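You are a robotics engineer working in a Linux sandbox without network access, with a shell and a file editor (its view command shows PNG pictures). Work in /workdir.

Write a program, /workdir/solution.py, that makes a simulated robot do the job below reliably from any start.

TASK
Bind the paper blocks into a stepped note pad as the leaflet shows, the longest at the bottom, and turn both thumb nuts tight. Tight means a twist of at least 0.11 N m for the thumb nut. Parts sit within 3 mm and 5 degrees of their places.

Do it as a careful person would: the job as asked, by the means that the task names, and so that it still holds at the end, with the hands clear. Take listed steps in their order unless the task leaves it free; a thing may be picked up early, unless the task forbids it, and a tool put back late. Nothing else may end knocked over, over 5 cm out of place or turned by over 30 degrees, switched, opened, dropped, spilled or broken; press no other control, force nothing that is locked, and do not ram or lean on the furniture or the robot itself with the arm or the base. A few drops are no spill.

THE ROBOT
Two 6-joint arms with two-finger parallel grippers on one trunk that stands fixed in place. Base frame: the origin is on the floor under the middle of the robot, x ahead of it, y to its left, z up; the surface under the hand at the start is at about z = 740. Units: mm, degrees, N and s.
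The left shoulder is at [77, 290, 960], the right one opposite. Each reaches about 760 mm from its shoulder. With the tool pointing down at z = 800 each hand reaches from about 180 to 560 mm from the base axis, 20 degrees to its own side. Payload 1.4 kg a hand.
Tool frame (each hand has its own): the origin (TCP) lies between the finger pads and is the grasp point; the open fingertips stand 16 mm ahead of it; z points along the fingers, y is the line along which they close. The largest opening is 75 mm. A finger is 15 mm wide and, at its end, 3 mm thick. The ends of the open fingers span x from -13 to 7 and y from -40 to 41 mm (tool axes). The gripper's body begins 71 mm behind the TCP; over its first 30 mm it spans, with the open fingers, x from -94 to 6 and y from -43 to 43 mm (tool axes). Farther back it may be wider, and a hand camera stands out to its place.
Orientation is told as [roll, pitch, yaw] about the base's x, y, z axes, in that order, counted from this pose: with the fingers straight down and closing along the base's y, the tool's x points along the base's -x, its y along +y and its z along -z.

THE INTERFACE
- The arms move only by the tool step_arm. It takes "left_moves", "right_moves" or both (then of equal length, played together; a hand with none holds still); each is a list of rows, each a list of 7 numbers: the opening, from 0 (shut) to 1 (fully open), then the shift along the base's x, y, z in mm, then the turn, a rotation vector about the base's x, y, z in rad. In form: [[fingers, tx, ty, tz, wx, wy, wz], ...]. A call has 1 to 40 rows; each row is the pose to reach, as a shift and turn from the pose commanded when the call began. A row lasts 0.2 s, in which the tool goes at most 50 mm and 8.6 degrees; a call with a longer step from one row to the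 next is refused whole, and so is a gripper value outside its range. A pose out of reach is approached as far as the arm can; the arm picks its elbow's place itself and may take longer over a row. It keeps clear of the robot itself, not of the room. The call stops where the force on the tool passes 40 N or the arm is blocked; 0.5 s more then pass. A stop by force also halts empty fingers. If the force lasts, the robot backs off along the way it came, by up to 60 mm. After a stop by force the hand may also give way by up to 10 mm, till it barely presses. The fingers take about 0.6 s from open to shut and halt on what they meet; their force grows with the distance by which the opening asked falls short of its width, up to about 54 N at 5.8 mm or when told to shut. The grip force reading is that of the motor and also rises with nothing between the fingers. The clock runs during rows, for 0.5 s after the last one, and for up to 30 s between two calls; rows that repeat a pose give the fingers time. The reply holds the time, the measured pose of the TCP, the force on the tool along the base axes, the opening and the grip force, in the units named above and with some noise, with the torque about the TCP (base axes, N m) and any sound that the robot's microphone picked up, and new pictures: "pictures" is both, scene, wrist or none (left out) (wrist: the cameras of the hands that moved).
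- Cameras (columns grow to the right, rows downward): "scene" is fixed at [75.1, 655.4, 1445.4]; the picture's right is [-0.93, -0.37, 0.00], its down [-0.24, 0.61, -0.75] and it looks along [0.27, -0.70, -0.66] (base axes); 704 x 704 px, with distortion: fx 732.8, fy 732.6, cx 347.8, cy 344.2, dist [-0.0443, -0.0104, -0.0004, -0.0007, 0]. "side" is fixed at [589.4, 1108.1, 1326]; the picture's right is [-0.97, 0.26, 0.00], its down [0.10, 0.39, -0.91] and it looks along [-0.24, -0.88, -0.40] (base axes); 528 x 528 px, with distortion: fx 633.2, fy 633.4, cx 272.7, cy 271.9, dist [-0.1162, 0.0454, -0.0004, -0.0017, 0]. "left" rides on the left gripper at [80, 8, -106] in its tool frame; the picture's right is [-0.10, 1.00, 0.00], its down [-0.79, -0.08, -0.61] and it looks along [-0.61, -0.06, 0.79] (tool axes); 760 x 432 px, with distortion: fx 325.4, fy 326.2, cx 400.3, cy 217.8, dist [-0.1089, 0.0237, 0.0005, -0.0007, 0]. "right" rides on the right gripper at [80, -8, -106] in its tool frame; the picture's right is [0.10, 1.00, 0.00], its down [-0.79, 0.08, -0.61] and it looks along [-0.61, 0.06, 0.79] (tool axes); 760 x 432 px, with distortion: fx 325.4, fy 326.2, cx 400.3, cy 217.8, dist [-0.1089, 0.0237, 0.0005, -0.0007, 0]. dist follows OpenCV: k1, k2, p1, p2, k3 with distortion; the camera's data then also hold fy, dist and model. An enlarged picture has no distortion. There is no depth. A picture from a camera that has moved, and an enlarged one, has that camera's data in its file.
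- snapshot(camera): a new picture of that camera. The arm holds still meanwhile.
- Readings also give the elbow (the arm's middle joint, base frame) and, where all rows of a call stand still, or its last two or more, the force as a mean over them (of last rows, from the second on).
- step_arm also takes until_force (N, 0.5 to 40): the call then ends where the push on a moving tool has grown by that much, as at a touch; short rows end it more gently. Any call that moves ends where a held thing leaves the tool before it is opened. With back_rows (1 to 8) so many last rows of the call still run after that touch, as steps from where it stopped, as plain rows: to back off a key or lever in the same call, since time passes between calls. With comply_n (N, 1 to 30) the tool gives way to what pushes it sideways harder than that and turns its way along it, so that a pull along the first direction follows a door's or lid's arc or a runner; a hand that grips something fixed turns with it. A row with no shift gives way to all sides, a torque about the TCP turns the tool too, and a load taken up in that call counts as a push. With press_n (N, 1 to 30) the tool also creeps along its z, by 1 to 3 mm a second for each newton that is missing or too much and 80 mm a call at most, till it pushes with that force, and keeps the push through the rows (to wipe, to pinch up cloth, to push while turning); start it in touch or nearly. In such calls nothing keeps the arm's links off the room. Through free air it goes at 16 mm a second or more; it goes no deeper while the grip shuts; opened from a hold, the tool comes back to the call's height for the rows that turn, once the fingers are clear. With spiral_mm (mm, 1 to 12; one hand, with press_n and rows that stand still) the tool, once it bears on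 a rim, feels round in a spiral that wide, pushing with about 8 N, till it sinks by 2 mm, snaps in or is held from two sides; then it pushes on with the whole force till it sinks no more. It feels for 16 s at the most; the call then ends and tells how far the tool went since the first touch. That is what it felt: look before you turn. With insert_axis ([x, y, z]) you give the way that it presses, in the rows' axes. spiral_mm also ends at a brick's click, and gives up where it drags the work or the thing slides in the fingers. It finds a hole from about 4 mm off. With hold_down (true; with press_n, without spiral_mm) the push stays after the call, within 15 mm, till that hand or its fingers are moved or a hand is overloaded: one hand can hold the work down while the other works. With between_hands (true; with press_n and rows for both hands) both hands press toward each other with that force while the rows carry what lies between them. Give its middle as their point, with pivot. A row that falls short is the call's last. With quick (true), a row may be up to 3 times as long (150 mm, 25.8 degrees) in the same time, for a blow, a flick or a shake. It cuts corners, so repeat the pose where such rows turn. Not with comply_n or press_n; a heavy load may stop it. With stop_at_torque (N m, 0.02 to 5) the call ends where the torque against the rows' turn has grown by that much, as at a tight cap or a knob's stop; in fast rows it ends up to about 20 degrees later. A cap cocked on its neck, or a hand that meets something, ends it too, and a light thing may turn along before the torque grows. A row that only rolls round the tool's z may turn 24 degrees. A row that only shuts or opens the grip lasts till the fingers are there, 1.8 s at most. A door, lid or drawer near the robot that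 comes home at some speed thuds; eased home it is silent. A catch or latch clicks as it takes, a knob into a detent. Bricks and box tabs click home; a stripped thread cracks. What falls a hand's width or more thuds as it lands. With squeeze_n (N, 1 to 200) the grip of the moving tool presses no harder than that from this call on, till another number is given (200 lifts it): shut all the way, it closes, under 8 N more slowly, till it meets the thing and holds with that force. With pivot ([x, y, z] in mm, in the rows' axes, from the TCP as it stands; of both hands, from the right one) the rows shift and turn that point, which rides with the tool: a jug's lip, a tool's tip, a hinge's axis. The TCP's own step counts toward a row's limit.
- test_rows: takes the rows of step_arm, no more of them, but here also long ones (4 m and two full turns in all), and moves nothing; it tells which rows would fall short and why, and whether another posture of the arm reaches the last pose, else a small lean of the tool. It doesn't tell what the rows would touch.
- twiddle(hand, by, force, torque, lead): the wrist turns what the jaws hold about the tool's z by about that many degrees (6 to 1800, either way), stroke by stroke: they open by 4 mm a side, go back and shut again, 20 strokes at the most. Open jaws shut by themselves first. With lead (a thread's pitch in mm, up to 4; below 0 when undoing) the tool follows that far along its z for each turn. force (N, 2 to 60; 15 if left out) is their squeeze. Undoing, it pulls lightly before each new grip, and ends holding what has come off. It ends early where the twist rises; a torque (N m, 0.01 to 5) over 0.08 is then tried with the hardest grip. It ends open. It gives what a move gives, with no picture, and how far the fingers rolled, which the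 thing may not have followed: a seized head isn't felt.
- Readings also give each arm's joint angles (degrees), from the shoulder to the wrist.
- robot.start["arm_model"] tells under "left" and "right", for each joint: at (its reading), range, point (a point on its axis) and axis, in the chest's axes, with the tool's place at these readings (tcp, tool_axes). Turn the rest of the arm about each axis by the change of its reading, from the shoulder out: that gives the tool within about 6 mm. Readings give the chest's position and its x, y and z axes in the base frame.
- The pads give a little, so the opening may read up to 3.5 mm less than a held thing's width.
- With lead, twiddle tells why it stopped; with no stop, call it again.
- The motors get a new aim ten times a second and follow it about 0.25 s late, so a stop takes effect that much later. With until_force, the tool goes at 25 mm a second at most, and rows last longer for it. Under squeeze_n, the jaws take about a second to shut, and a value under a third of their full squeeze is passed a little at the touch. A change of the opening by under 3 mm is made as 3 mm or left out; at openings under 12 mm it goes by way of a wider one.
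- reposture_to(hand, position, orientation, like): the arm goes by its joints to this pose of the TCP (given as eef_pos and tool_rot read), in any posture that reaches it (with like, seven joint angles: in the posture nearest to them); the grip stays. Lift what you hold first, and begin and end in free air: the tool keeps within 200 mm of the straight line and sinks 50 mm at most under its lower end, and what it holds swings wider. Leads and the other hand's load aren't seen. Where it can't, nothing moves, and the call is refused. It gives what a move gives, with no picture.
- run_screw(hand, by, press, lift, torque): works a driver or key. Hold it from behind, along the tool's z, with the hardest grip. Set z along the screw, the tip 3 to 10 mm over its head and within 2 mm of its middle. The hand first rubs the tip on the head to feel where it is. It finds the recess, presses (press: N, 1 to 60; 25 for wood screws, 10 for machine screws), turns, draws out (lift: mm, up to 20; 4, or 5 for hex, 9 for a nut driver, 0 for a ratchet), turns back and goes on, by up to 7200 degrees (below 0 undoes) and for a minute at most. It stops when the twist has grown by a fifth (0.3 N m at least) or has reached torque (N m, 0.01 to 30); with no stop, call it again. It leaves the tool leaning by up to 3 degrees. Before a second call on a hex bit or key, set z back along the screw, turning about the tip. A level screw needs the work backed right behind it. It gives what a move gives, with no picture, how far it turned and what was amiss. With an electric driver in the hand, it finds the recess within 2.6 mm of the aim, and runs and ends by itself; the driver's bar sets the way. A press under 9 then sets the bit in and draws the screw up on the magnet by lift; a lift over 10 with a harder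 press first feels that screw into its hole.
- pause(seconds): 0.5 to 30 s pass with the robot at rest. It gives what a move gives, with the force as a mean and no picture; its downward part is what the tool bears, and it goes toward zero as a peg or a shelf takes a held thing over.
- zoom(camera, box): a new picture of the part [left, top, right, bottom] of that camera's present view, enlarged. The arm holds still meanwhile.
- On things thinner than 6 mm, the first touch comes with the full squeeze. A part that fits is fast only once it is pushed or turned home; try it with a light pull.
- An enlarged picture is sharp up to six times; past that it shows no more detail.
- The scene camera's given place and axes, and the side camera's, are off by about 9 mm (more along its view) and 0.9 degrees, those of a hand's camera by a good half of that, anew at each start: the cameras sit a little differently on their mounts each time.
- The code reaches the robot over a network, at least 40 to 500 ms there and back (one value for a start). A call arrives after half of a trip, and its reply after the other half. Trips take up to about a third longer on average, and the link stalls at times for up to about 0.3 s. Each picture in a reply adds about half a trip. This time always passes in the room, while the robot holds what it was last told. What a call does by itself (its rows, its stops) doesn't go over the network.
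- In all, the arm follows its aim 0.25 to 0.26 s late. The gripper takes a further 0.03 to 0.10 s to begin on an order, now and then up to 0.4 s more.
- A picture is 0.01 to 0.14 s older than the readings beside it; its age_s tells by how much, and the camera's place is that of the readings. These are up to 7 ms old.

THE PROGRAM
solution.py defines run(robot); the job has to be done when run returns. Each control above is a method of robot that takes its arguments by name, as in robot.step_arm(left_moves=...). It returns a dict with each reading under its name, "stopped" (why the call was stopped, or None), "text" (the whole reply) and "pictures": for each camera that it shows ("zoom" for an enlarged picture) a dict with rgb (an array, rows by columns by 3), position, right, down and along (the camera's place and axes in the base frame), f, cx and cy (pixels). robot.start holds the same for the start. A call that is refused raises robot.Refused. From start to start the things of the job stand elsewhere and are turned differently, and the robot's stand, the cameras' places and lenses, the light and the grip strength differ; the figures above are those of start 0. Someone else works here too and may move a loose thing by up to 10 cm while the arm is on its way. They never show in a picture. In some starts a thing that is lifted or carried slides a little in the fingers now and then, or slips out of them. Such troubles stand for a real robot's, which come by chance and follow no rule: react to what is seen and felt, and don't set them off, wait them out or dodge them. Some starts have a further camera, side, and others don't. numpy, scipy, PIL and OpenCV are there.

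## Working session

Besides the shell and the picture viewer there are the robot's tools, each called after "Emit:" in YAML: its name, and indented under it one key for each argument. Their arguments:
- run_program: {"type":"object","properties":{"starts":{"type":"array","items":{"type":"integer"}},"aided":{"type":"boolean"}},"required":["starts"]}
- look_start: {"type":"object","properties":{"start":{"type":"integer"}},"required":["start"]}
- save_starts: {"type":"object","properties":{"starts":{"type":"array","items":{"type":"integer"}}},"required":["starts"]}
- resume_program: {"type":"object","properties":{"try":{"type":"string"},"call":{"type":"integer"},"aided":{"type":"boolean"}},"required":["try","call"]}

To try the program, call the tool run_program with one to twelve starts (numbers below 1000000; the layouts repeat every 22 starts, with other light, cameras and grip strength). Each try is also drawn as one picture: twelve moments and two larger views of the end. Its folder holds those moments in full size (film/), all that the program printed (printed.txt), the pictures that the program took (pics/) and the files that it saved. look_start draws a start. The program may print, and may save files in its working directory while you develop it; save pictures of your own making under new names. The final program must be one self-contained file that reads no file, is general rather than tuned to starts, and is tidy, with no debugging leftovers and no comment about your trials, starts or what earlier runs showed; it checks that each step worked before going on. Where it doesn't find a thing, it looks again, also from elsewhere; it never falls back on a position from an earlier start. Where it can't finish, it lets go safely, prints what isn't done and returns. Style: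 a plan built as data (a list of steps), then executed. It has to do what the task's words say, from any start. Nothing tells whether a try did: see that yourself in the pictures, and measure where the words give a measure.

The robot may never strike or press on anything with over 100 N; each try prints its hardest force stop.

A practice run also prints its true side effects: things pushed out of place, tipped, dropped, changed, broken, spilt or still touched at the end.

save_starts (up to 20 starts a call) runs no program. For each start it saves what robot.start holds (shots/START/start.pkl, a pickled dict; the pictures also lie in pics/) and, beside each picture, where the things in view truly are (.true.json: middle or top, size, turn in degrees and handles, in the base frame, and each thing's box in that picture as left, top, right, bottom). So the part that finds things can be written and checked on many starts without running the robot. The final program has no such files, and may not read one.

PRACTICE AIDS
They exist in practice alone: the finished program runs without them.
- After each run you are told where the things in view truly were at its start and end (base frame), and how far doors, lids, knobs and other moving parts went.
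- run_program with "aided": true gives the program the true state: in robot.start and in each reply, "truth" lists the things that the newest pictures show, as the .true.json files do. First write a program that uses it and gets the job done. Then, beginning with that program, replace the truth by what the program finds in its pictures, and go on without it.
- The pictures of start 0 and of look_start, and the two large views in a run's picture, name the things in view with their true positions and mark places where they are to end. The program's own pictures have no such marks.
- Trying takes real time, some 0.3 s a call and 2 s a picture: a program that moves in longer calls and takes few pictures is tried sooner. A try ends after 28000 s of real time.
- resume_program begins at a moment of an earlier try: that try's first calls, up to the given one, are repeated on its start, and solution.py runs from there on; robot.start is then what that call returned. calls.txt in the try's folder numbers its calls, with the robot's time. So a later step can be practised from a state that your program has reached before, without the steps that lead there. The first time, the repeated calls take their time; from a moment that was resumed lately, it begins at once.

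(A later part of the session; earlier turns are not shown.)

Emit:
run_program:
  starts: [156,157,158,159,160,161,162,163,164,165,166,167]

```text
start 156: the program ran to its end; ended at 685 s after 423 calls; force stops 0; side effects: none; picture: runs/045_start156/film.png
truly, at the start (base frame, mm): purple paper block middle [522.0, 63.0, 755.0], turned -89.0 degrees; blue paper block middle [526.0, -225.0, 755.0], turned -91.0 degrees; teal paper block middle [530.0, -145.0, 755.0], turned -89.0 degrees; green paper block middle [534.0, 146.0, 755.0], turned -91.0 degrees; yellow paper block middle [538.0, -309.0, 755.0], turned -89.0 degrees; orange paper block middle [385.0, 65.0, 755.0], turned -91.0 degrees; red paper block middle [389.0, -226.0, 755.0], turned -89.0 degrees; pink paper block middle [552.0, 235.0, 755.0], turned -92.0 degrees; front cover middle [397.0, 146.0, 755.0], turned -89.0 degrees; binding bar middle [340.0, -136.0, 750.0], turned -25.0 degrees; thumb nut middle [381.0, -38.0, 747.0], turned -160.0 degrees; thumb nut middle [337.0, -37.0, 747.0], turned 76.0 degrees; back board middle [493.0, -40.0, 763.0], turned -90.0 degrees; blue tape roll middle [390.0, 425.0, 747.0], turned -90.0 degrees; yellow tape roll middle [395.0, 515.0, 747.0], turned -90.0 degrees; wooden core middle [479.0, 422.0, 761.0], turned -90.0 degrees
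truly, at the end (base frame, mm): purple paper block middle [497.0, -40.0, 749.0], turned -90.0 degrees; blue paper block middle [500.0, -40.0, 752.0], turned -90.0 degrees; teal paper block middle [514.0, -84.0, 759.0], turned -92.0 degrees; green paper block middle [534.0, 146.0, 755.0], turned -91.0 degrees; yellow paper block middle [538.0, -309.0, 755.0], turned -89.0 degrees; orange paper block middle [385.0, 65.0, 755.0], turned -91.0 degrees; red paper block middle [389.0, -226.0, 755.0], turned -89.0 degrees; pink paper block middle [552.0, 235.0, 755.0], turned -92.0 degrees; front cover middle [397.0, 146.0, 755.0], turned -89.0 degrees; binding bar middle [340.0, -136.0, 750.0], turned -25.0 degrees; thumb nut middle [381.0, -38.0, 747.0], turned -160.0 degrees; thumb nut middle [337.0, -37.0, 747.0], turned 76.0 degrees; back board middle [493.0, -40.0, 763.0], turned -90.0 degrees; leaflet middle [691.0, -40.0, 873.0], turned -90.0 degrees
could not put the purple paper block on the posts: the purple paper block slipped out of the left hand
could not put the blue paper block on the posts: the blue paper block slipped out of the right hand
could not put the teal paper block on the posts: the teal paper block slipped out of the right hand
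could not put the teal paper block on the posts: there is no way to take the teal paper block
could not put the teal paper block on the posts: there is no way to take the teal paper block
could not put the teal paper block on the posts: there is no way to take the teal paper block

start 157: the program ran to its end; ended at 239 s after 154 calls; force stops 0; side effects: none; picture: runs/045_start157/film.png
truly, at the start (base frame, mm): purple paper block middle [555.0, -253.0, 755.0], turned -134.0 degrees; blue paper block middle [354.0, -460.0, 755.0], turned -136.0 degrees; teal paper block middle [414.0, -406.0, 755.0], turned -134.0 degrees; green paper block middle [623.0, -203.0, 755.0], turned -136.0 degrees; yellow paper block middle [314.0, -537.0, 755.0], turned -134.0 degrees; orange paper block middle [460.0, -156.0, 755.0], turned -136.0 degrees; red paper block middle [257.0, -364.0, 755.0], turned -134.0 degrees; pink paper block middle [689.0, -156.0, 755.0], turned -135.0 degrees; front cover middle [525.0, -107.0, 755.0], turned -134.0 degrees; binding bar middle [357.0, -278.0, 742.0], turned 134.0 degrees; thumb nut middle [389.0, -191.0, 747.0], turned 49.0 degrees; thumb nut middle [294.0, -224.0, 747.0], turned -163.0 degrees; back board middle [462.0, -306.0, 763.0], turned -135.0 degrees; leaflet middle [602.0, -446.0, 873.0], turned -135.0 degrees
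truly, at the end (base frame, mm): purple paper block middle [463.0, -308.0, 749.0], turned -135.0 degrees; blue paper block middle [431.0, -362.0, 755.0], turned -136.0 degrees; teal paper block middle [414.0, -406.0, 755.0], turned -134.0 degrees; green paper block middle [623.0, -203.0, 755.0], turned -136.0 degrees; yellow paper block middle [314.0, -537.0, 755.0], turned -134.0 degrees; orange paper block middle [460.0, -156.0, 755.0], turned -136.0 degrees; red paper block middle [257.0, -364.0, 755.0], turned -134.0 degrees; pink paper block middle [689.0, -156.0, 755.0], turned -135.0 degrees; front cover middle [525.0, -107.0, 755.0], turned -134.0 degrees; binding bar middle [357.0, -278.0, 742.0], turned 134.0 degrees; thumb nut middle [389.0, -191.0, 747.0], turned 49.0 degrees; thumb nut middle [294.0, -224.0, 747.0], turned -163.0 degrees; back board middle [462.0, -306.0, 763.0], turned -135.0 degrees; leaflet middle [602.0, -446.0, 873.0], turned -135.0 degrees
could not put the purple paper block on the posts: the purple paper block slipped out of the right hand
could not put the blue paper block on the posts: the blue paper block slipped out of the right hand
could not put the blue paper block on the posts: there is no way to take the blue paper block
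could not put the blue paper block on the posts: there is no way to take the blue paper block
could not put the blue paper block on the posts: there is no way to take the blue paper block

start 158: the program ran to its end; ended at 374 s after 193 calls; force stops 0; side effects: none; picture: runs/045_start158/film.png
truly, at the start (base frame, mm): purple paper block middle [572.0, 163.0, 755.0], turned -89.0 degrees; blue paper block middle [573.0, -128.0, 755.0], turned -96.0 degrees; teal paper block middle [580.0, -45.0, 755.0], turned -89.0 degrees; green paper block middle [584.0, 246.0, 755.0], turned -91.0 degrees; yellow paper block middle [588.0, -209.0, 755.0], turned -89.0 degrees; orange paper block middle [435.0, 165.0, 755.0], turned -91.0 degrees; red paper block middle [440.0, -139.0, 755.0], turned -92.0 degrees; pink paper block middle [600.0, 328.0, 755.0], turned -91.0 degrees; front cover middle [447.0, 301.0, 755.0], turned -87.0 degrees; binding bar middle [424.0, 107.0, 750.0], turned 107.0 degrees; thumb nut middle [391.0, 23.0, 747.0], turned -63.0 degrees; thumb nut middle [362.0, 70.0, 747.0], turned 60.0 degrees; back board middle [543.0, 60.0, 763.0], turned -90.0 degrees; green tape roll middle [505.0, 450.0, 747.0], turned -90.0 degrees; blue tape roll middle [440.0, 525.0, 747.0], turned -90.0 degrees; wooden core middle [529.0, 522.0, 761.0], turned -90.0 degrees
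truly, at the end (base frame, mm): purple paper block middle [545.0, 59.0, 749.0], turned -90.0 degrees; blue paper block middle [551.0, 19.0, 763.0], turned -93.0 degrees; teal paper block middle [580.0, -45.0, 755.0], turned -89.0 degrees; green paper block middle [584.0, 246.0, 755.0], turned -91.0 degrees; yellow paper block middle [588.0, -209.0, 755.0], turned -89.0 degrees; orange paper block middle [435.0, 165.0, 755.0], turned -91.0 degrees; red paper block middle [440.0, -139.0, 755.0], turned -92.0 degrees; pink paper block middle [600.0, 328.0, 755.0], turned -91.0 degrees; front cover middle [447.0, 301.0, 755.0], turned -87.0 degrees; binding bar middle [424.0, 107.0, 750.0], turned 107.0 degrees; thumb nut middle [391.0, 23.0, 747.0], turned -63.0 degrees; thumb nut middle [362.0, 70.0, 747.0], turned 60.0 degrees; back board middle [542.0, 60.0, 763.0], turned -90.0 degrees; leaflet middle [741.0, 60.0, 873.0], turned -90.0 degrees
could not put the purple paper block on the posts: the purple paper block slipped out of the left hand
could not put the blue paper block on the posts: the blue paper block slipped out of the right hand
could not put the blue paper block on the posts: there is no way to take the blue paper block
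could not put the blue paper block on the posts: there is no way to take the blue paper block
could not put the blue paper block on the posts: there is no way to take the blue paper block

start 159: the program ran to its end; ended at 762 s after 511 calls; force stops 0; side effects: none; picture: runs/045_start159/film.png
truly, at the start (base frame, mm): purple paper block middle [572.0, 163.0, 755.0], turned -89.0 degrees; blue paper block middle [571.0, -124.0, 755.0], turned -93.0 degrees; teal paper block middle [580.0, -45.0, 755.0], turned -89.0 degrees; green paper block middle [570.0, 250.0, 755.0], turned -90.0 degrees; yellow paper block middle [588.0, -209.0, 755.0], turned -89.0 degrees; orange paper block middle [434.0, 169.0, 755.0], turned -90.0 degrees; red paper block middle [439.0, -126.0, 755.0], turned -89.0 degrees; pink paper block middle [600.0, 328.0, 755.0], turned -91.0 degrees; front cover middle [447.0, 246.0, 755.0], turned -89.0 degrees; binding bar middle [395.0, 12.0, 742.0], turned -147.0 degrees; thumb nut middle [395.0, 70.0, 747.0], turned 33.0 degrees; thumb nut middle [361.0, 114.0, 747.0], turned -17.0 degrees; back board middle [543.0, 60.0, 763.0], turned -90.0 degrees; green tape roll middle [505.0, 450.0, 747.0], turned -90.0 degrees; blue tape roll middle [440.0, 525.0, 747.0], turned -90.0 degrees; wooden core middle [529.0, 522.0, 761.0], turned -90.0 degrees
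truly, at the end (base frame, mm): purple paper block middle [546.0, 60.0, 749.0], turned -90.0 degrees; blue paper block middle [549.0, 60.0, 752.0], turned -90.0 degrees; teal paper block middle [553.0, 60.0, 755.0], turned -90.0 degrees; green paper block middle [557.0, 59.0, 758.0], turned -90.0 degrees; yellow paper block middle [562.0, 60.0, 761.0], turned -90.0 degrees; orange paper block middle [566.0, 61.0, 764.0], turned -90.0 degrees; red paper block middle [570.0, 59.0, 767.0], turned -90.0 degrees; pink paper block middle [573.0, 59.0, 770.0], turned -90.0 degrees; front cover middle [559.0, 106.0, 758.0], turned -90.0 degrees; binding bar middle [395.0, 12.0, 742.0], turned -147.0 degrees; thumb nut middle [395.0, 70.0, 747.0], turned 33.0 degrees; thumb nut middle [361.0, 114.0, 747.0], turned -17.0 degrees; back board middle [542.0, 60.0, 763.0], turned -90.0 degrees; leaflet middle [741.0, 60.0, 873.0], turned -90.0 degrees; green tape roll middle [505.0, 450.0, 747.0], turned -90.0 degrees; red tape roll middle [602.0, 450.0, 747.0], turned -90.0 degrees
could not put the teal paper block on the posts: the teal paper block slipped out of the right hand
could not put the green paper block on the posts: the green paper block slipped out of the left hand
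could not put the yellow paper block on the posts: the yellow paper block slipped out of the right hand
could not put the orange paper block on the posts: the orange paper block slipped out of the left hand
could not put the red paper block on the posts: the red paper block slipped out of the left hand
could not put the pink paper block on the posts: the pink paper block slipped out of the left hand
could not put the front cover on the posts: the front cover slipped out of the left hand
could not put the front cover on the posts: there is no way to take the front cover
could not put the front cover on the posts: there is no way to take the front cover
could not put the front cover on the posts: there is no way to take the front cover

start 160: the program ran to its end; ended at 640 s after 344 calls; force stops 0; side effects: none; picture: runs/045_start160/film.png
truly, at the start (base frame, mm): purple paper block middle [572.0, 163.0, 755.0], turned -89.0 degrees; blue paper block middle [576.0, -125.0, 755.0], turned -91.0 degrees; teal paper block middle [580.0, -45.0, 755.0], turned -89.0 degrees; green paper block middle [584.0, 246.0, 755.0], turned -91.0 degrees; yellow paper block middle [588.0, -209.0, 755.0], turned -89.0 degrees; orange paper block middle [435.0, 165.0, 755.0], turned -91.0 degrees; red paper block middle [439.0, -126.0, 755.0], turned -89.0 degrees; pink paper block middle [600.0, 328.0, 755.0], turned -91.0 degrees; front cover middle [447.0, 246.0, 755.0], turned -89.0 degrees; binding bar middle [405.0, -193.0, 754.0], turned -2.0 degrees; thumb nut middle [389.0, 91.0, 747.0], turned -117.0 degrees; thumb nut middle [377.0, 27.0, 747.0], turned 143.0 degrees; back board middle [543.0, 60.0, 763.0], turned -90.0 degrees; green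 tape roll middle [505.0, 450.0, 747.0], turned -90.0 degrees; leaflet middle [741.0, 60.0, 873.0], turned -90.0 degrees; blue tape roll middle [440.0, 525.0, 747.0], turned -90.0 degrees
truly, at the end (base frame, mm): purple paper block middle [545.0, 60.0, 749.0], turned -90.0 degrees; blue paper block middle [549.0, 60.0, 752.0], turned -90.0 degrees; teal paper block middle [553.0, 60.0, 755.0], turned -90.0 degrees; green paper block middle [557.0, 60.0, 758.0], turned -90.0 degrees; yellow paper block middle [561.0, 60.0, 761.0], turned -90.0 degrees; orange paper block middle [524.0, 99.0, 757.0], turned -90.0 degrees; red paper block middle [439.0, -126.0, 755.0], turned -89.0 degrees; pink paper block middle [600.0, 328.0, 755.0], turned -91.0 degrees; front cover middle [447.0, 246.0, 755.0], turned -89.0 degrees; binding bar middle [405.0, -193.0, 754.0], turned -2.0 degrees; thumb nut middle [389.0, 91.0, 747.0], turned -117.0 degrees; thumb nut middle [377.0, 27.0, 747.0], turned 143.0 degrees; back board middle [542.0, 60.0, 763.0], turned -90.0 degrees; green tape roll middle [505.0, 450.0, 747.0], turned -90.0 degrees; red tape roll middle [602.0, 450.0, 747.0], turned -90.0 degrees; blue tape roll middle [440.0, 525.0, 747.0], turned -90.0 degrees
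could not put the teal paper block on the posts: the teal paper block slipped out of the right hand
could not put the green paper block on the posts: the green paper block slipped out of the left hand
could not put the yellow paper block on the posts: the yellow paper block slipped out of the right hand
could not put the orange paper block on the posts: the orange paper block slipped out of the left hand
could not put the orange paper block on the posts: there is no way to take the orange paper block
could not put the orange paper block on the posts: there is no way to take the orange paper block
could not put the orange paper block on the posts: there is no way to take the orange paper block

start 161: the program ran to its end; ended at 647 s after 438 calls; force stops 0; side effects: none; picture: runs/045_start161/film.png
truly, at the start (base frame, mm): purple paper block middle [522.0, 163.0, 755.0], turned -89.0 degrees; blue paper block middle [526.0, -125.0, 755.0], turned -91.0 degrees; teal paper block middle [530.0, -45.0, 755.0], turned -89.0 degrees; green paper block middle [534.0, 246.0, 755.0], turned -91.0 degrees; yellow paper block middle [538.0, -209.0, 755.0], turned -89.0 degrees; orange paper block middle [385.0, 165.0, 755.0], turned -91.0 degrees; red paper block middle [389.0, -126.0, 755.0], turned -89.0 degrees; pink paper block middle [550.0, 328.0, 755.0], turned -91.0 degrees; front cover middle [397.0, 246.0, 755.0], turned -89.0 degrees; binding bar middle [439.0, -166.0, 752.0], turned -120.0 degrees; thumb nut middle [364.0, 37.0, 747.0], turned -18.0 degrees; thumb nut middle [363.0, 77.0, 747.0], turned -178.0 degrees; blue tape roll middle [390.0, 525.0, 747.0], turned -90.0 degrees; yellow tape roll middle [395.0, 615.0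, 747.0], turned -90.0 degrees; green tape roll middle [455.0, 450.0, 747.0], turned -90.0 degrees; wooden core middle [479.0, 522.0, 761.0], turned -90.0 degrees
truly, at the end (base frame, mm): purple paper block middle [496.0, 60.0, 749.0], turned -90.0 degrees; blue paper block middle [500.0, 60.0, 752.0], turned -90.0 degrees; teal paper block middle [504.0, 59.0, 755.0], turned -90.0 degrees; green paper block middle [508.0, 60.0, 758.0], turned -90.0 degrees; yellow paper block middle [513.0, 59.0, 761.0], turned -90.0 degrees; orange paper block middle [516.0, 59.0, 764.0], turned -90.0 degrees; red paper block middle [521.0, 61.0, 767.0], turned -90.0 degrees; pink paper block middle [532.0, 124.0, 755.0], turned -91.0 degrees; front cover middle [397.0, 246.0, 755.0], turned -89.0 degrees; binding bar middle [439.0, -166.0, 752.0], turned -120.0 degrees; thumb nut middle [364.0, 37.0, 747.0], turned -18.0 degrees; thumb nut middle [363.0, 77.0, 747.0], turned -178.0 degrees; back board middle [493.0, 60.0, 763.0], turned -90.0 degrees; leaflet middle [691.0, 73.0, 873.0], turned -90.0 degrees; green tape roll middle [455.0, 450.0, 747.0], turned -90.0 degrees; red tape roll middle [552.0, 450.0, 747.0], turned -90.0 degrees
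could not put the yellow paper block on the posts: the yellow paper block slipped out of the right hand
could not put the orange paper block on the posts: the orange paper block slipped out of the left hand
could not put the red paper block on the posts: the red paper block slipped out of the left hand
could not put the pink paper block on the posts: the pink paper block slipped out of the left hand
could not put the pink paper block on the posts: there is no way to take the pink paper block
could not put the pink paper block on the posts: there is no way to take the pink paper block
could not put the pink paper block on the posts: there is no way to take the pink paper block

start 162: the program ran to its end; ended at 1284 s after 769 calls; force stops 0; side effects: none; picture: runs/045_start162/film.png
truly, at the start (base frame, mm): purple paper block middle [520.0, 166.0, 755.0], turned -87.0 degrees; blue paper block middle [526.0, -125.0, 755.0], turned -91.0 degrees; teal paper block middle [530.0, -45.0, 755.0], turned -89.0 degrees; green paper block middle [534.0, 246.0, 755.0], turned -91.0 degrees; yellow paper block middle [543.0, -207.0, 755.0], turned -85.0 degrees; orange paper block middle [385.0, 165.0, 755.0], turned -91.0 degrees; red paper block middle [389.0, -126.0, 755.0], turned -89.0 degrees; pink paper block middle [550.0, 328.0, 755.0], turned -91.0 degrees; front cover middle [396.0, 257.0, 755.0], turned -88.0 degrees; binding bar middle [386.0, -196.0, 746.0], turned -98.0 degrees; thumb nut middle [310.0, 39.0, 747.0], turned -78.0 degrees; thumb nut middle [372.0, 98.0, 747.0], turned -163.0 degrees; back board middle [493.0, 60.0, 763.0], turned -90.0 degrees; green tape roll middle [455.0, 450.0, 747.0], turned -90.0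 degrees; leaflet middle [691.0, 60.0, 873.0], turned -90.0 degrees
truly, at the end (base frame, mm): purple paper block middle [497.0, 61.0, 749.0], turned -91.0 degrees; blue paper block middle [500.0, 59.0, 752.0], turned -90.0 degrees; teal paper block middle [505.0, 59.0, 755.0], turned -90.0 degrees; green paper block middle [509.0, 59.0, 758.0], turned -90.0 degrees; yellow paper block middle [513.0, 59.0, 761.0], turned -89.0 degrees; orange paper block middle [501.0, 68.0, 764.0], turned -86.0 degrees; red paper block middle [520.0, 58.0, 767.0], turned -88.0 degrees; pink paper block middle [524.0, 58.0, 770.0], turned -88.0 degrees; front cover middle [528.0, 59.0, 773.0], turned -89.0 degrees; binding bar middle [552.0, 59.0, 776.0], turned -89.0 degrees; thumb nut middle [310.0, 39.0, 747.0], turned -78.0 degrees; thumb nut middle [508.0, 111.0, 748.0], turned 101.0 degrees; back board middle [493.0, 60.0, 763.0], turned -90.0 degrees; leaflet middle [691.0, 60.0, 873.0], turned -90.0 degrees; green tape roll middle [455.0, 450.0, 747.0], turned -90.0 degrees; red tape roll middle [552.0, 450.0, 747.0], turned -90.0 degrees
could not put the yellow paper block on the posts: the yellow paper block slipped out of the right hand
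could not put the orange paper block on the posts: the orange paper block slipped out of the left hand
could not put the red paper block on the posts: the red paper block slipped out of the left hand
could not put the pink paper block on the posts: the pink paper block slipped out of the left hand
could not put the front cover on the posts: the front cover slipped out of the left hand
could not put the front cover on the posts: the front cover is not made out between the fingers
could not put the binding bar on the posts: the binding bar slipped out of the right hand
could not screw the left thumb nut down: the thumb nut slipped out of the left hand
could not screw the left thumb nut down: there is no way to take the thumb nut
could not screw the left thumb nut down: there is no way to take the thumb nut
could not screw the left thumb nut down: the thumb nut cannot be picked up

start 163: the program ran to its end; ended at 797 s after 574 calls; force stops 0; side effects: none; picture: runs/045_start163/film.png
truly, at the start (base frame, mm): purple paper block middle [522.0, 163.0, 755.0], turned -89.0 degrees; blue paper block middle [526.0, -125.0, 755.0], turned -91.0 degrees; teal paper block middle [530.0, -45.0, 755.0], turned -89.0 degrees; green paper block middle [534.0, 246.0, 755.0], turned -91.0 degrees; yellow paper block middle [538.0, -209.0, 755.0], turned -89.0 degrees; orange paper block middle [385.0, 165.0, 755.0], turned -91.0 degrees; red paper block middle [392.0, -135.0, 755.0], turned -89.0 degrees; pink paper block middle [550.0, 328.0, 755.0], turned -91.0 degrees; front cover middle [397.0, 246.0, 755.0], turned -89.0 degrees; binding bar middle [500.0, -168.0, 754.0], turned -1.0 degrees; thumb nut middle [385.0, 84.0, 747.0], turned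 -143.0 degrees; thumb nut middle [329.0, 48.0, 747.0], turned 58.0 degrees; blue tape roll middle [390.0, 525.0, 747.0], turned -90.0 degrees; yellow tape roll middle [395.0, 615.0, 747.0], turned -90.0 degrees; wooden core middle [479.0, 522.0, 761.0], turned -90.0 degrees; wooden core middle [479.0, 598.0, 761.0], turned -90.0 degrees
truly, at the end (base frame, mm): purple paper block middle [495.0, 61.0, 749.0], turned -90.0 degrees; blue paper block middle [499.0, 59.0, 752.0], turned -90.0 degrees; teal paper block middle [503.0, 60.0, 755.0], turned -90.0 degrees; green paper block middle [507.0, 60.0, 758.0], turned -90.0 degrees; yellow paper block middle [512.0, 61.0, 761.0], turned -90.0 degrees; orange paper block middle [515.0, 58.0, 764.0], turned -89.0 degrees; red paper block middle [519.0, 60.0, 767.0], turned -90.0 degrees; pink paper block middle [524.0, 60.0, 770.0], turned -91.0 degrees; front cover middle [528.0, 60.0, 773.0], turned -90.0 degrees; binding bar middle [395.0, 106.0, 745.0], turned -61.0 degrees; thumb nut middle [385.0, 84.0, 747.0], turned -143.0 degrees; thumb nut middle [329.0, 48.0, 747.0], turned 58.0 degrees; back board middle [492.0, 60.0, 763.0], turned -90.0 degrees; leaflet middle [691.0, 60.0, 873.0], turned -90.0 degrees; green tape roll middle [455.0, 450.0, 747.0], turned -90.0 degrees; red tape roll middle [552.0, 450.0, 747.0], turned -90.0 degrees
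could not put the red paper block on the posts: the red paper block slipped out of the left hand
could not put the red paper block on the posts: there is no way to take the red paper block
could not put the red paper block on the posts: the red paper block slipped out of the left hand
could not put the pink paper block on the posts: the pink paper block slipped out of the left hand
could not put the front cover on the posts: the front cover slipped out of the left hand
could not put the binding bar on the posts: the binding bar slipped out of the left hand
could not put the binding bar on the posts: there is no way to take the binding bar
could not put the binding bar on the posts: there is no way to take the binding bar
could not put the binding bar on the posts: there is no way to take the binding bar

start 164: the program ran to its end; ended at 538 s after 399 calls; force stops 0; side effects: none; picture: runs/045_start164/film.png
truly, at the start (base frame, mm): purple paper block middle [572.0, 113.0, 755.0], turned -89.0 degrees; blue paper block middle [569.0, -179.0, 755.0], turned -94.0 degrees; teal paper block middle [580.0, -95.0, 755.0], turned -89.0 degrees; green paper block middle [584.0, 196.0, 755.0], turned -91.0 degrees; yellow paper block middle [588.0, -259.0, 755.0], turned -89.0 degrees; orange paper block middle [435.0, 115.0, 755.0], turned -91.0 degrees; red paper block middle [439.0, -176.0, 755.0], turned -89.0 degrees; pink paper block middle [600.0, 278.0, 755.0], turned -91.0 degrees; front cover middle [447.0, 196.0, 755.0], turned -89.0 degrees; binding bar middle [501.0, -370.0, 742.0], turned 144.0 degrees; thumb nut middle [358.0, -92.0, 747.0], turned -88.0 degrees; thumb nut middle [385.0, -35.0, 747.0], turned -89.0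 degrees; blue tape roll middle [440.0, 475.0, 747.0], turned -90.0 degrees; yellow tape roll middle [445.0, 565.0, 747.0], turned -90.0 degrees; green tape roll middle [505.0, 400.0, 747.0], turned -90.0 degrees; wooden core middle [529.0, 472.0, 761.0], turned -90.0 degrees
truly, at the end (base frame, mm): purple paper block middle [545.0, 11.0, 749.0], turned -90.0 degrees; blue paper block middle [549.0, 9.0, 752.0], turned -90.0 degrees; teal paper block middle [554.0, 10.0, 755.0], turned -90.0 degrees; green paper block middle [557.0, 10.0, 758.0], turned -90.0 degrees; yellow paper block middle [561.0, 10.0, 761.0], turned -90.0 degrees; orange paper block middle [565.0, 9.0, 764.0], turned -90.0 degrees; red paper block middle [569.0, 10.0, 767.0], turned -90.0 degrees; pink paper block middle [573.0, 10.0, 770.0], turned -90.0 degrees; front cover middle [554.0, 54.0, 759.0], turned -90.0 degrees; binding bar middle [501.0, -370.0, 742.0], turned 144.0 degrees; thumb nut middle [358.0, -92.0, 747.0], turned -88.0 degrees; thumb nut middle [385.0, -35.0, 747.0], turned -89.0 degrees; back board middle [542.0, 10.0, 763.0], turned -90.0 degrees; leaflet middle [741.0, 10.0, 873.0], turned -90.0 degrees; green tape roll middle [505.0, 400.0, 747.0], turned -90.0 degrees; red tape roll middle [602.0, 400.0, 747.0], turned -90.0 degrees
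could not put the front cover on the posts: the front cover slipped out of the left hand
could not put the front cover on the posts: there is no way to take the front cover
could not put the front cover on the posts: there is no way to take the front cover
could not put the front cover on the posts: there is no way to take the front cover

start 165: the program ran to its end; ended at 1272 s after 677 calls; force stops 0; side effects: none; picture: runs/045_start165/film.png
truly, at the start (base frame, mm): purple paper block middle [522.0, 63.0, 755.0], turned -89.0 degrees; blue paper block middle [526.0, -225.0, 755.0], turned -91.0 degrees; teal paper block middle [530.0, -145.0, 755.0], turned -89.0 degrees; green paper block middle [534.0, 146.0, 755.0], turned -91.0 degrees; yellow paper block middle [538.0, -309.0, 755.0], turned -89.0 degrees; orange paper block middle [385.0, 65.0, 755.0], turned -91.0 degrees; red paper block middle [389.0, -226.0, 755.0], turned -89.0 degrees; pink paper block middle [550.0, 228.0, 755.0], turned -91.0 degrees; front cover middle [397.0, 146.0, 755.0], turned -89.0 degrees; binding bar middle [535.0, -358.0, 752.0], turned -127.0 degrees; thumb nut middle [469.0, 14.0, 747.0], turned -5.0 degrees; thumb nut middle [358.0, -24.0, 747.0], turned -31.0 degrees; back board middle [493.0, -40.0, 763.0], turned -90.0 degrees; green tape roll middle [455.0, 350.0, 747.0], turned -90.0 degrees; blue tape roll middle [390.0, 425.0, 747.0], turned -90.0 degrees; red tape roll middle [552.0, 350.0, 747.0], turned -90.0 degrees
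truly, at the end (base frame, mm): purple paper block middle [495.0, -40.0, 749.0], turned -90.0 degrees; blue paper block middle [499.0, -41.0, 752.0], turned -90.0 degrees; teal paper block middle [503.0, -40.0, 755.0], turned -90.0 degrees; green paper block middle [507.0, -40.0, 758.0], turned -90.0 degrees; yellow paper block middle [512.0, -40.0, 761.0], turned -90.0 degrees; orange paper block middle [515.0, -40.0, 764.0], turned -91.0 degrees; red paper block middle [519.0, -40.0, 767.0], turned -91.0 degrees; pink paper block middle [524.0, -41.0, 770.0], turned -90.0 degrees; front cover middle [527.0, -40.0, 773.0], turned -90.0 degrees; binding bar middle [551.0, -40.0, 776.0], turned 90.0 degrees; thumb nut middle [469.0, 14.0, 747.0], turned -5.0 degrees; thumb nut middle [444.0, 41.0, 751.0], turned -135.0 degrees; back board middle [493.0, -40.0, 763.0], turned -90.0 degrees; leaflet middle [691.0, -40.0, 873.0], turned -90.0 degrees; green tape roll middle [455.0, 350.0, 747.0], turned -90.0 degrees; red tape roll middle [552.0, 350.0, 747.0], turned -90.0 degrees
could not put the binding bar on the posts: the binding bar slipped out of the right hand
could not screw the left thumb nut down: the thumb nut slipped out of the right hand
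could not screw the left thumb nut down: the thumb nut cannot be picked up
could not screw the left thumb nut down: the right hand cannot reach there
could not screw the left thumb nut down: the thumb nut cannot be picked up

start 166: the program ran to its end; ended at 865 s after 581 calls; force stops 0; side effects: pad nut a is still touched; picture: runs/045_start166/film.png
truly, at the start (base frame, mm): purple paper block middle [522.0, 113.0, 755.0], turned -89.0 degrees; blue paper block middle [526.0, -175.0, 755.0], turned -91.0 degrees; teal paper block middle [530.0, -95.0, 755.0], turned -89.0 degrees; green paper block middle [534.0, 196.0, 755.0], turned -91.0 degrees; yellow paper block middle [538.0, -259.0, 755.0], turned -89.0 degrees; orange paper block middle [385.0, 115.0, 755.0], turned -91.0 degrees; red paper block middle [390.0, -170.0, 755.0], turned -90.0 degrees; pink paper block middle [551.0, 273.0, 755.0], turned -91.0 degrees; front cover middle [397.0, 196.0, 755.0], turned -89.0 degrees; binding bar middle [493.0, -72.0, 759.0], turned 117.0 degrees; thumb nut middle [328.0, -38.0, 747.0], turned -79.0 degrees; thumb nut middle [379.0, -28.0, 747.0], turned 140.0 degrees; blue tape roll middle [390.0, 475.0, 747.0], turned -90.0 degrees; yellow tape roll middle [395.0, 565.0, 747.0], turned -90.0 degrees; wooden core middle [479.0, 472.0, 761.0], turned -90.0 degrees; green tape roll middle [455.0, 400.0, 747.0], turned -90.0 degrees
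truly, at the end (base frame, mm): purple paper block middle [495.0, 9.0, 749.0], turned -90.0 degrees; blue paper block middle [499.0, 9.0, 752.0], turned -90.0 degrees; teal paper block middle [504.0, 9.0, 755.0], turned -90.0 degrees; green paper block middle [507.0, 10.0, 758.0], turned -90.0 degrees; yellow paper block middle [511.0, 10.0, 761.0], turned -90.0 degrees; orange paper block middle [515.0, 9.0, 764.0], turned -90.0 degrees; red paper block middle [519.0, 9.0, 767.0], turned -90.0 degrees; pink paper block middle [524.0, 10.0, 770.0], turned -90.0 degrees; front cover middle [527.0, 9.0, 773.0], turned -90.0 degrees; binding bar middle [552.0, 10.0, 776.0], turned 91.0 degrees; thumb nut middle [554.0, 29.0, 837.0], turned -106.0 degrees; thumb nut middle [379.0, -28.0, 747.0], turned 140.0 degrees; back board middle [492.0, 10.0, 763.0], turned -90.0 degrees; leaflet middle [691.0, 10.0, 873.0], turned -90.0 degrees; red tape roll middle [552.0, 400.0, 747.0], turned -90.0 degrees; green tape roll middle [455.0, 400.0, 747.0], turned -90.0 degrees
could not screw the left thumb nut down: the thumb nut slipped out of the left hand
could not screw the left thumb nut down: there is no way to take the thumb nut
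could not screw the left thumb nut down: the thumb nut is not made out between the fingers
could not screw the left thumb nut down: the thumb nut is not made out between the fingers

start 167: the program ran to its end; ended at 1121 s after 600 calls; force stops 0; side effects: none; picture: runs/045_start167/film.png
truly, at the start (base frame, mm): purple paper block middle [522.0, 63.0, 755.0], turned -89.0 degrees; blue paper block middle [526.0, -225.0, 755.0], turned -91.0 degrees; teal paper block middle [530.0, -145.0, 755.0], turned -89.0 degrees; green paper block middle [521.0, 148.0, 755.0], turned -88.0 degrees; yellow paper block middle [537.0, -307.0, 755.0], turned -94.0 degrees; orange paper block middle [385.0, 65.0, 755.0], turned -91.0 degrees; red paper block middle [389.0, -226.0, 755.0], turned -89.0 degrees; pink paper block middle [550.0, 228.0, 755.0], turned -91.0 degrees; front cover middle [397.0, 146.0, 755.0], turned -89.0 degrees; binding bar middle [349.0, -85.0, 742.0], turned -175.0 degrees; thumb nut middle [305.0, -2.0, 747.0], turned -126.0 degrees; thumb nut middle [372.0, -37.0, 747.0], turned -72.0 degrees; back board middle [493.0, -40.0, 763.0], turned -90.0 degrees; green tape roll middle [455.0, 350.0, 747.0], turned -90.0 degrees; blue tape roll middle [390.0, 425.0, 747.0], turned -90.0 degrees; red tape roll middle [552.0, 350.0, 747.0], turned -90.0 degrees
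truly, at the end (base frame, mm): purple paper block middle [495.0, -41.0, 749.0], turned -90.0 degrees; blue paper block middle [500.0, -41.0, 752.0], turned -90.0 degrees; teal paper block middle [503.0, -41.0, 755.0], turned -90.0 degrees; green paper block middle [507.0, -40.0, 758.0], turned -90.0 degrees; yellow paper block middle [511.0, -41.0, 761.0], turned -90.0 degrees; orange paper block middle [515.0, -41.0, 764.0], turned -90.0 degrees; red paper block middle [520.0, -41.0, 767.0], turned -90.0 degrees; pink paper block middle [550.0, 228.0, 755.0], turned -91.0 degrees; front cover middle [397.0, 146.0, 755.0], turned -89.0 degrees; binding bar middle [349.0, -85.0, 742.0], turned -175.0 degrees; thumb nut middle [305.0, -2.0, 747.0], turned -126.0 degrees; thumb nut middle [372.0, -37.0, 747.0], turned -72.0 degrees; back board middle [492.0, -40.0, 763.0], turned -90.0 degrees; leaflet middle [691.0, -40.0, 873.0], turned -90.0 degrees; green tape roll middle [455.0, 350.0, 747.0], turned -90.0 degrees; red tape roll middle [552.0, 350.0, 747.0], turned -90.0 degrees
could not put the pink paper block on the posts: the pink paper block cannot be picked up
could not put the pink paper block on the posts: the pink paper block cannot be picked up
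could not put the pink paper block on the posts: the pink paper block cannot be picked up
could not put the pink paper block on the posts: the pink paper block cannot be picked up
```

```bash
cd /workdir/dev; F="grep -v -e creep -e sides"; grep "identify.*pink" ../runs/045_start167/log.txt | head -2; sed -n '/== 9 /,$p' ../runs/045_start167/log.txt | $F | cut -c1-150 | head -14;  sed -n '/== 7 /,/== 9/p' ../runs/045_start162/log.txt | $F | cut -c1-170
```

```text
identify #18 pink p True share 0.84 col 0.94 marks 0.51 [ 57.3 269.2  14. ] -0.80 0.24
identify #69 pink p True share 0.83 col 0.94 marks 0.52 [ 57.6 269.3  14. ] -0.78 0.17
== 9 put the pink paper block on the posts  call 297 t 453  
identify #69 pink p True share 0.83 col 0.94 marks 0.52 [ 57.6 269.3  14. ] -0.78 0.17
identify #70 pink p True share 0.84 col 0.94 marks 0.52 [ 57.5 269.1  14. ] -0.78 0.17
identify #71 pink p True share 0.83 col 0.94 marks 0.52 [ 57.5 269.2  14.1] -0.77 0.16
identify #72 pink p True share 0.83 col 0.94 marks 0.52 [ 57.7 269.2  14. ] -0.78 0.18
identify #73 pink p True share 0.84 col 0.94 marks 0.51 [ 57.6 269.3  14. ] -0.77 0.17
identify #74 pink p True share 0.84 col 0.94 marks 0.52 [ 57.6 269.3  14. ] -0.77 0.18
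identify #75 pink p True share 0.84 col 0.94 marks 0.51 [ 57.5 269.1  14. ] -0.78 0.17
!!   could not put the pink paper block on the posts: the pink paper block cannot be picked up
identify #76 pink p True share 0.83 col 0.94 marks 0.53 [ 57.5 269.2  14. ] -0.77 0.22
identify #77 pink p True share 0.84 col 0.94 marks 0.53 [ 57.5 269.3  14. ] -0.79 0.18
identify #78 pink p True share 0.84 col 0.94 marks 0.52 [ 57.6 269.3  13.9] -0.76 0.17
identify #79 pink p True share 0.84 col 0.94 marks 0.52 [ 57.6 269.2  13.9] -0.79 0.16
identify #80 pink p True share 0.84 col 0.95 marks 0.51 [ 57.6 269.3  14. ] -0.78 0.17
== 7 put the orange paper block on the posts  call 237 t 402  
identify #52 orange True share 0.75 col 0.80 marks 0.54 [-107.7  104.9   14. ] -1.17 0.07
  down #53 orange 0.84 [-0.7  0.6  0. ] 0.83
grip  orange left 55.50 18.00 [-12.    0.   -4.5]
DROP   6 10
!!   could not put the orange paper block on the posts: the orange paper block slipped out of the left hand
seated #54 orange 0.59 0.53 [-1.2 -0.1 -2.2  0.1 -0.2  0. ]
== 8 put the red paper block on the posts  call 256 t 432  
identify #55 red pa True share 0.75 col 0.74 marks 0.53 [-103.7 -186.1   14. ] 0.58 0.05
  down #56 red pa 0.81 [1.3 0.8 1.5] 0.70
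  down #57 red pa 0.79 [ 1.   0.3 -1.2] 0.69
  down #58 red pa 0.83 [ 0.5  0.5 -0.2] 0.68
grip  red pa left 55.60 24.00 [-16.    0.   -4.5]
DROP   3 10
!!   could not put the red paper block on the posts: the red paper block slipped out of the left hand
seated #59 red pa 0.40 0.00 [ 2.5 -0.1  0.3 -1.2 -0.3 -2. ]
identify #60 red pa True share 0.83 col 0.93 marks 0.53 [ -53.5 -118.6   10.8] 0.55 9.48
identify #61 red pa True share 0.75 col 0.64 marks 0.39 [ -53.5 -118.1   11. ] 0.57 9.54
  down #62 red pa 0.78 [ 0.4  0.5 -1. ] 0.68
grip  red pa left 55.40 30.00 [-4.   0.  -4.5]
inspect #63 red pa 0.70 0.76 slip [ 0.3  0.1  1.7 -0.3 -0.  -0. ] at [59.8  1.2 62.1 -0.3 -0.3  0.3]
inspect #64 red pa 0.67 0.78 slip [ 0.1 -0.   0.2  0.   0.2  0.1] at [59.1  0.6 53.3 -0.1 -1.  -0.6]
inspect #65 red pa 0.67 0.77 slip [-0.1  0.   0.1 -0.1  0.   0. ] at [59.1 -0.  41.8  0.5  0.1 -0.6]
seated #66 red pa 0.78 0.76 [-0.5 -0.2 -0.1 -0.1 -0.4 -0. ]
== 9 put the pink paper block on the posts  call 318 t 522  
```

```bash
cd /workdir; ls; wc -l src/*.py; cat solution.py; ls runs | tail -30
```

```text
dev
pics
runs
shots
solution.py
src
start0
tab.py
views
   91 src/a_geom.py
  251 src/b_arm.py
  224 src/c_view.py
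  114 src/d_jig.py
  121 src/e_hand.py
  124 src/f_parts.py
  132 src/f_search.py
  110 src/g_room.py
  147 src/h_cell.py
  345 src/i_job.py
 1659 total
import sys; sys.path.insert(0,'/workdir/dev')
from inj import *
def run(robot):
    first=(2,2,2,4,4,6,6,8,10,11,12,12)[startno()%12]
    INJ['steps']=set(range(first,14)); HOOK.update(stop=None,most=4,until=13)
    try: sol.run(Dropper(robot))
    except Stop: pass
043_start118
043_start120
043_start122
043_start129
043_start130
043_start131
044_start132
044_start133
044_start134
044_start135
044_start141
044_start143
044_start145
044_start146
044_start147
044_start148
044_start149
044_start150
045_start156
045_start157
045_start158
045_start159
045_start160
045_start161
045_start162
045_start163
045_start164
045_start165
045_start166
045_start167
```

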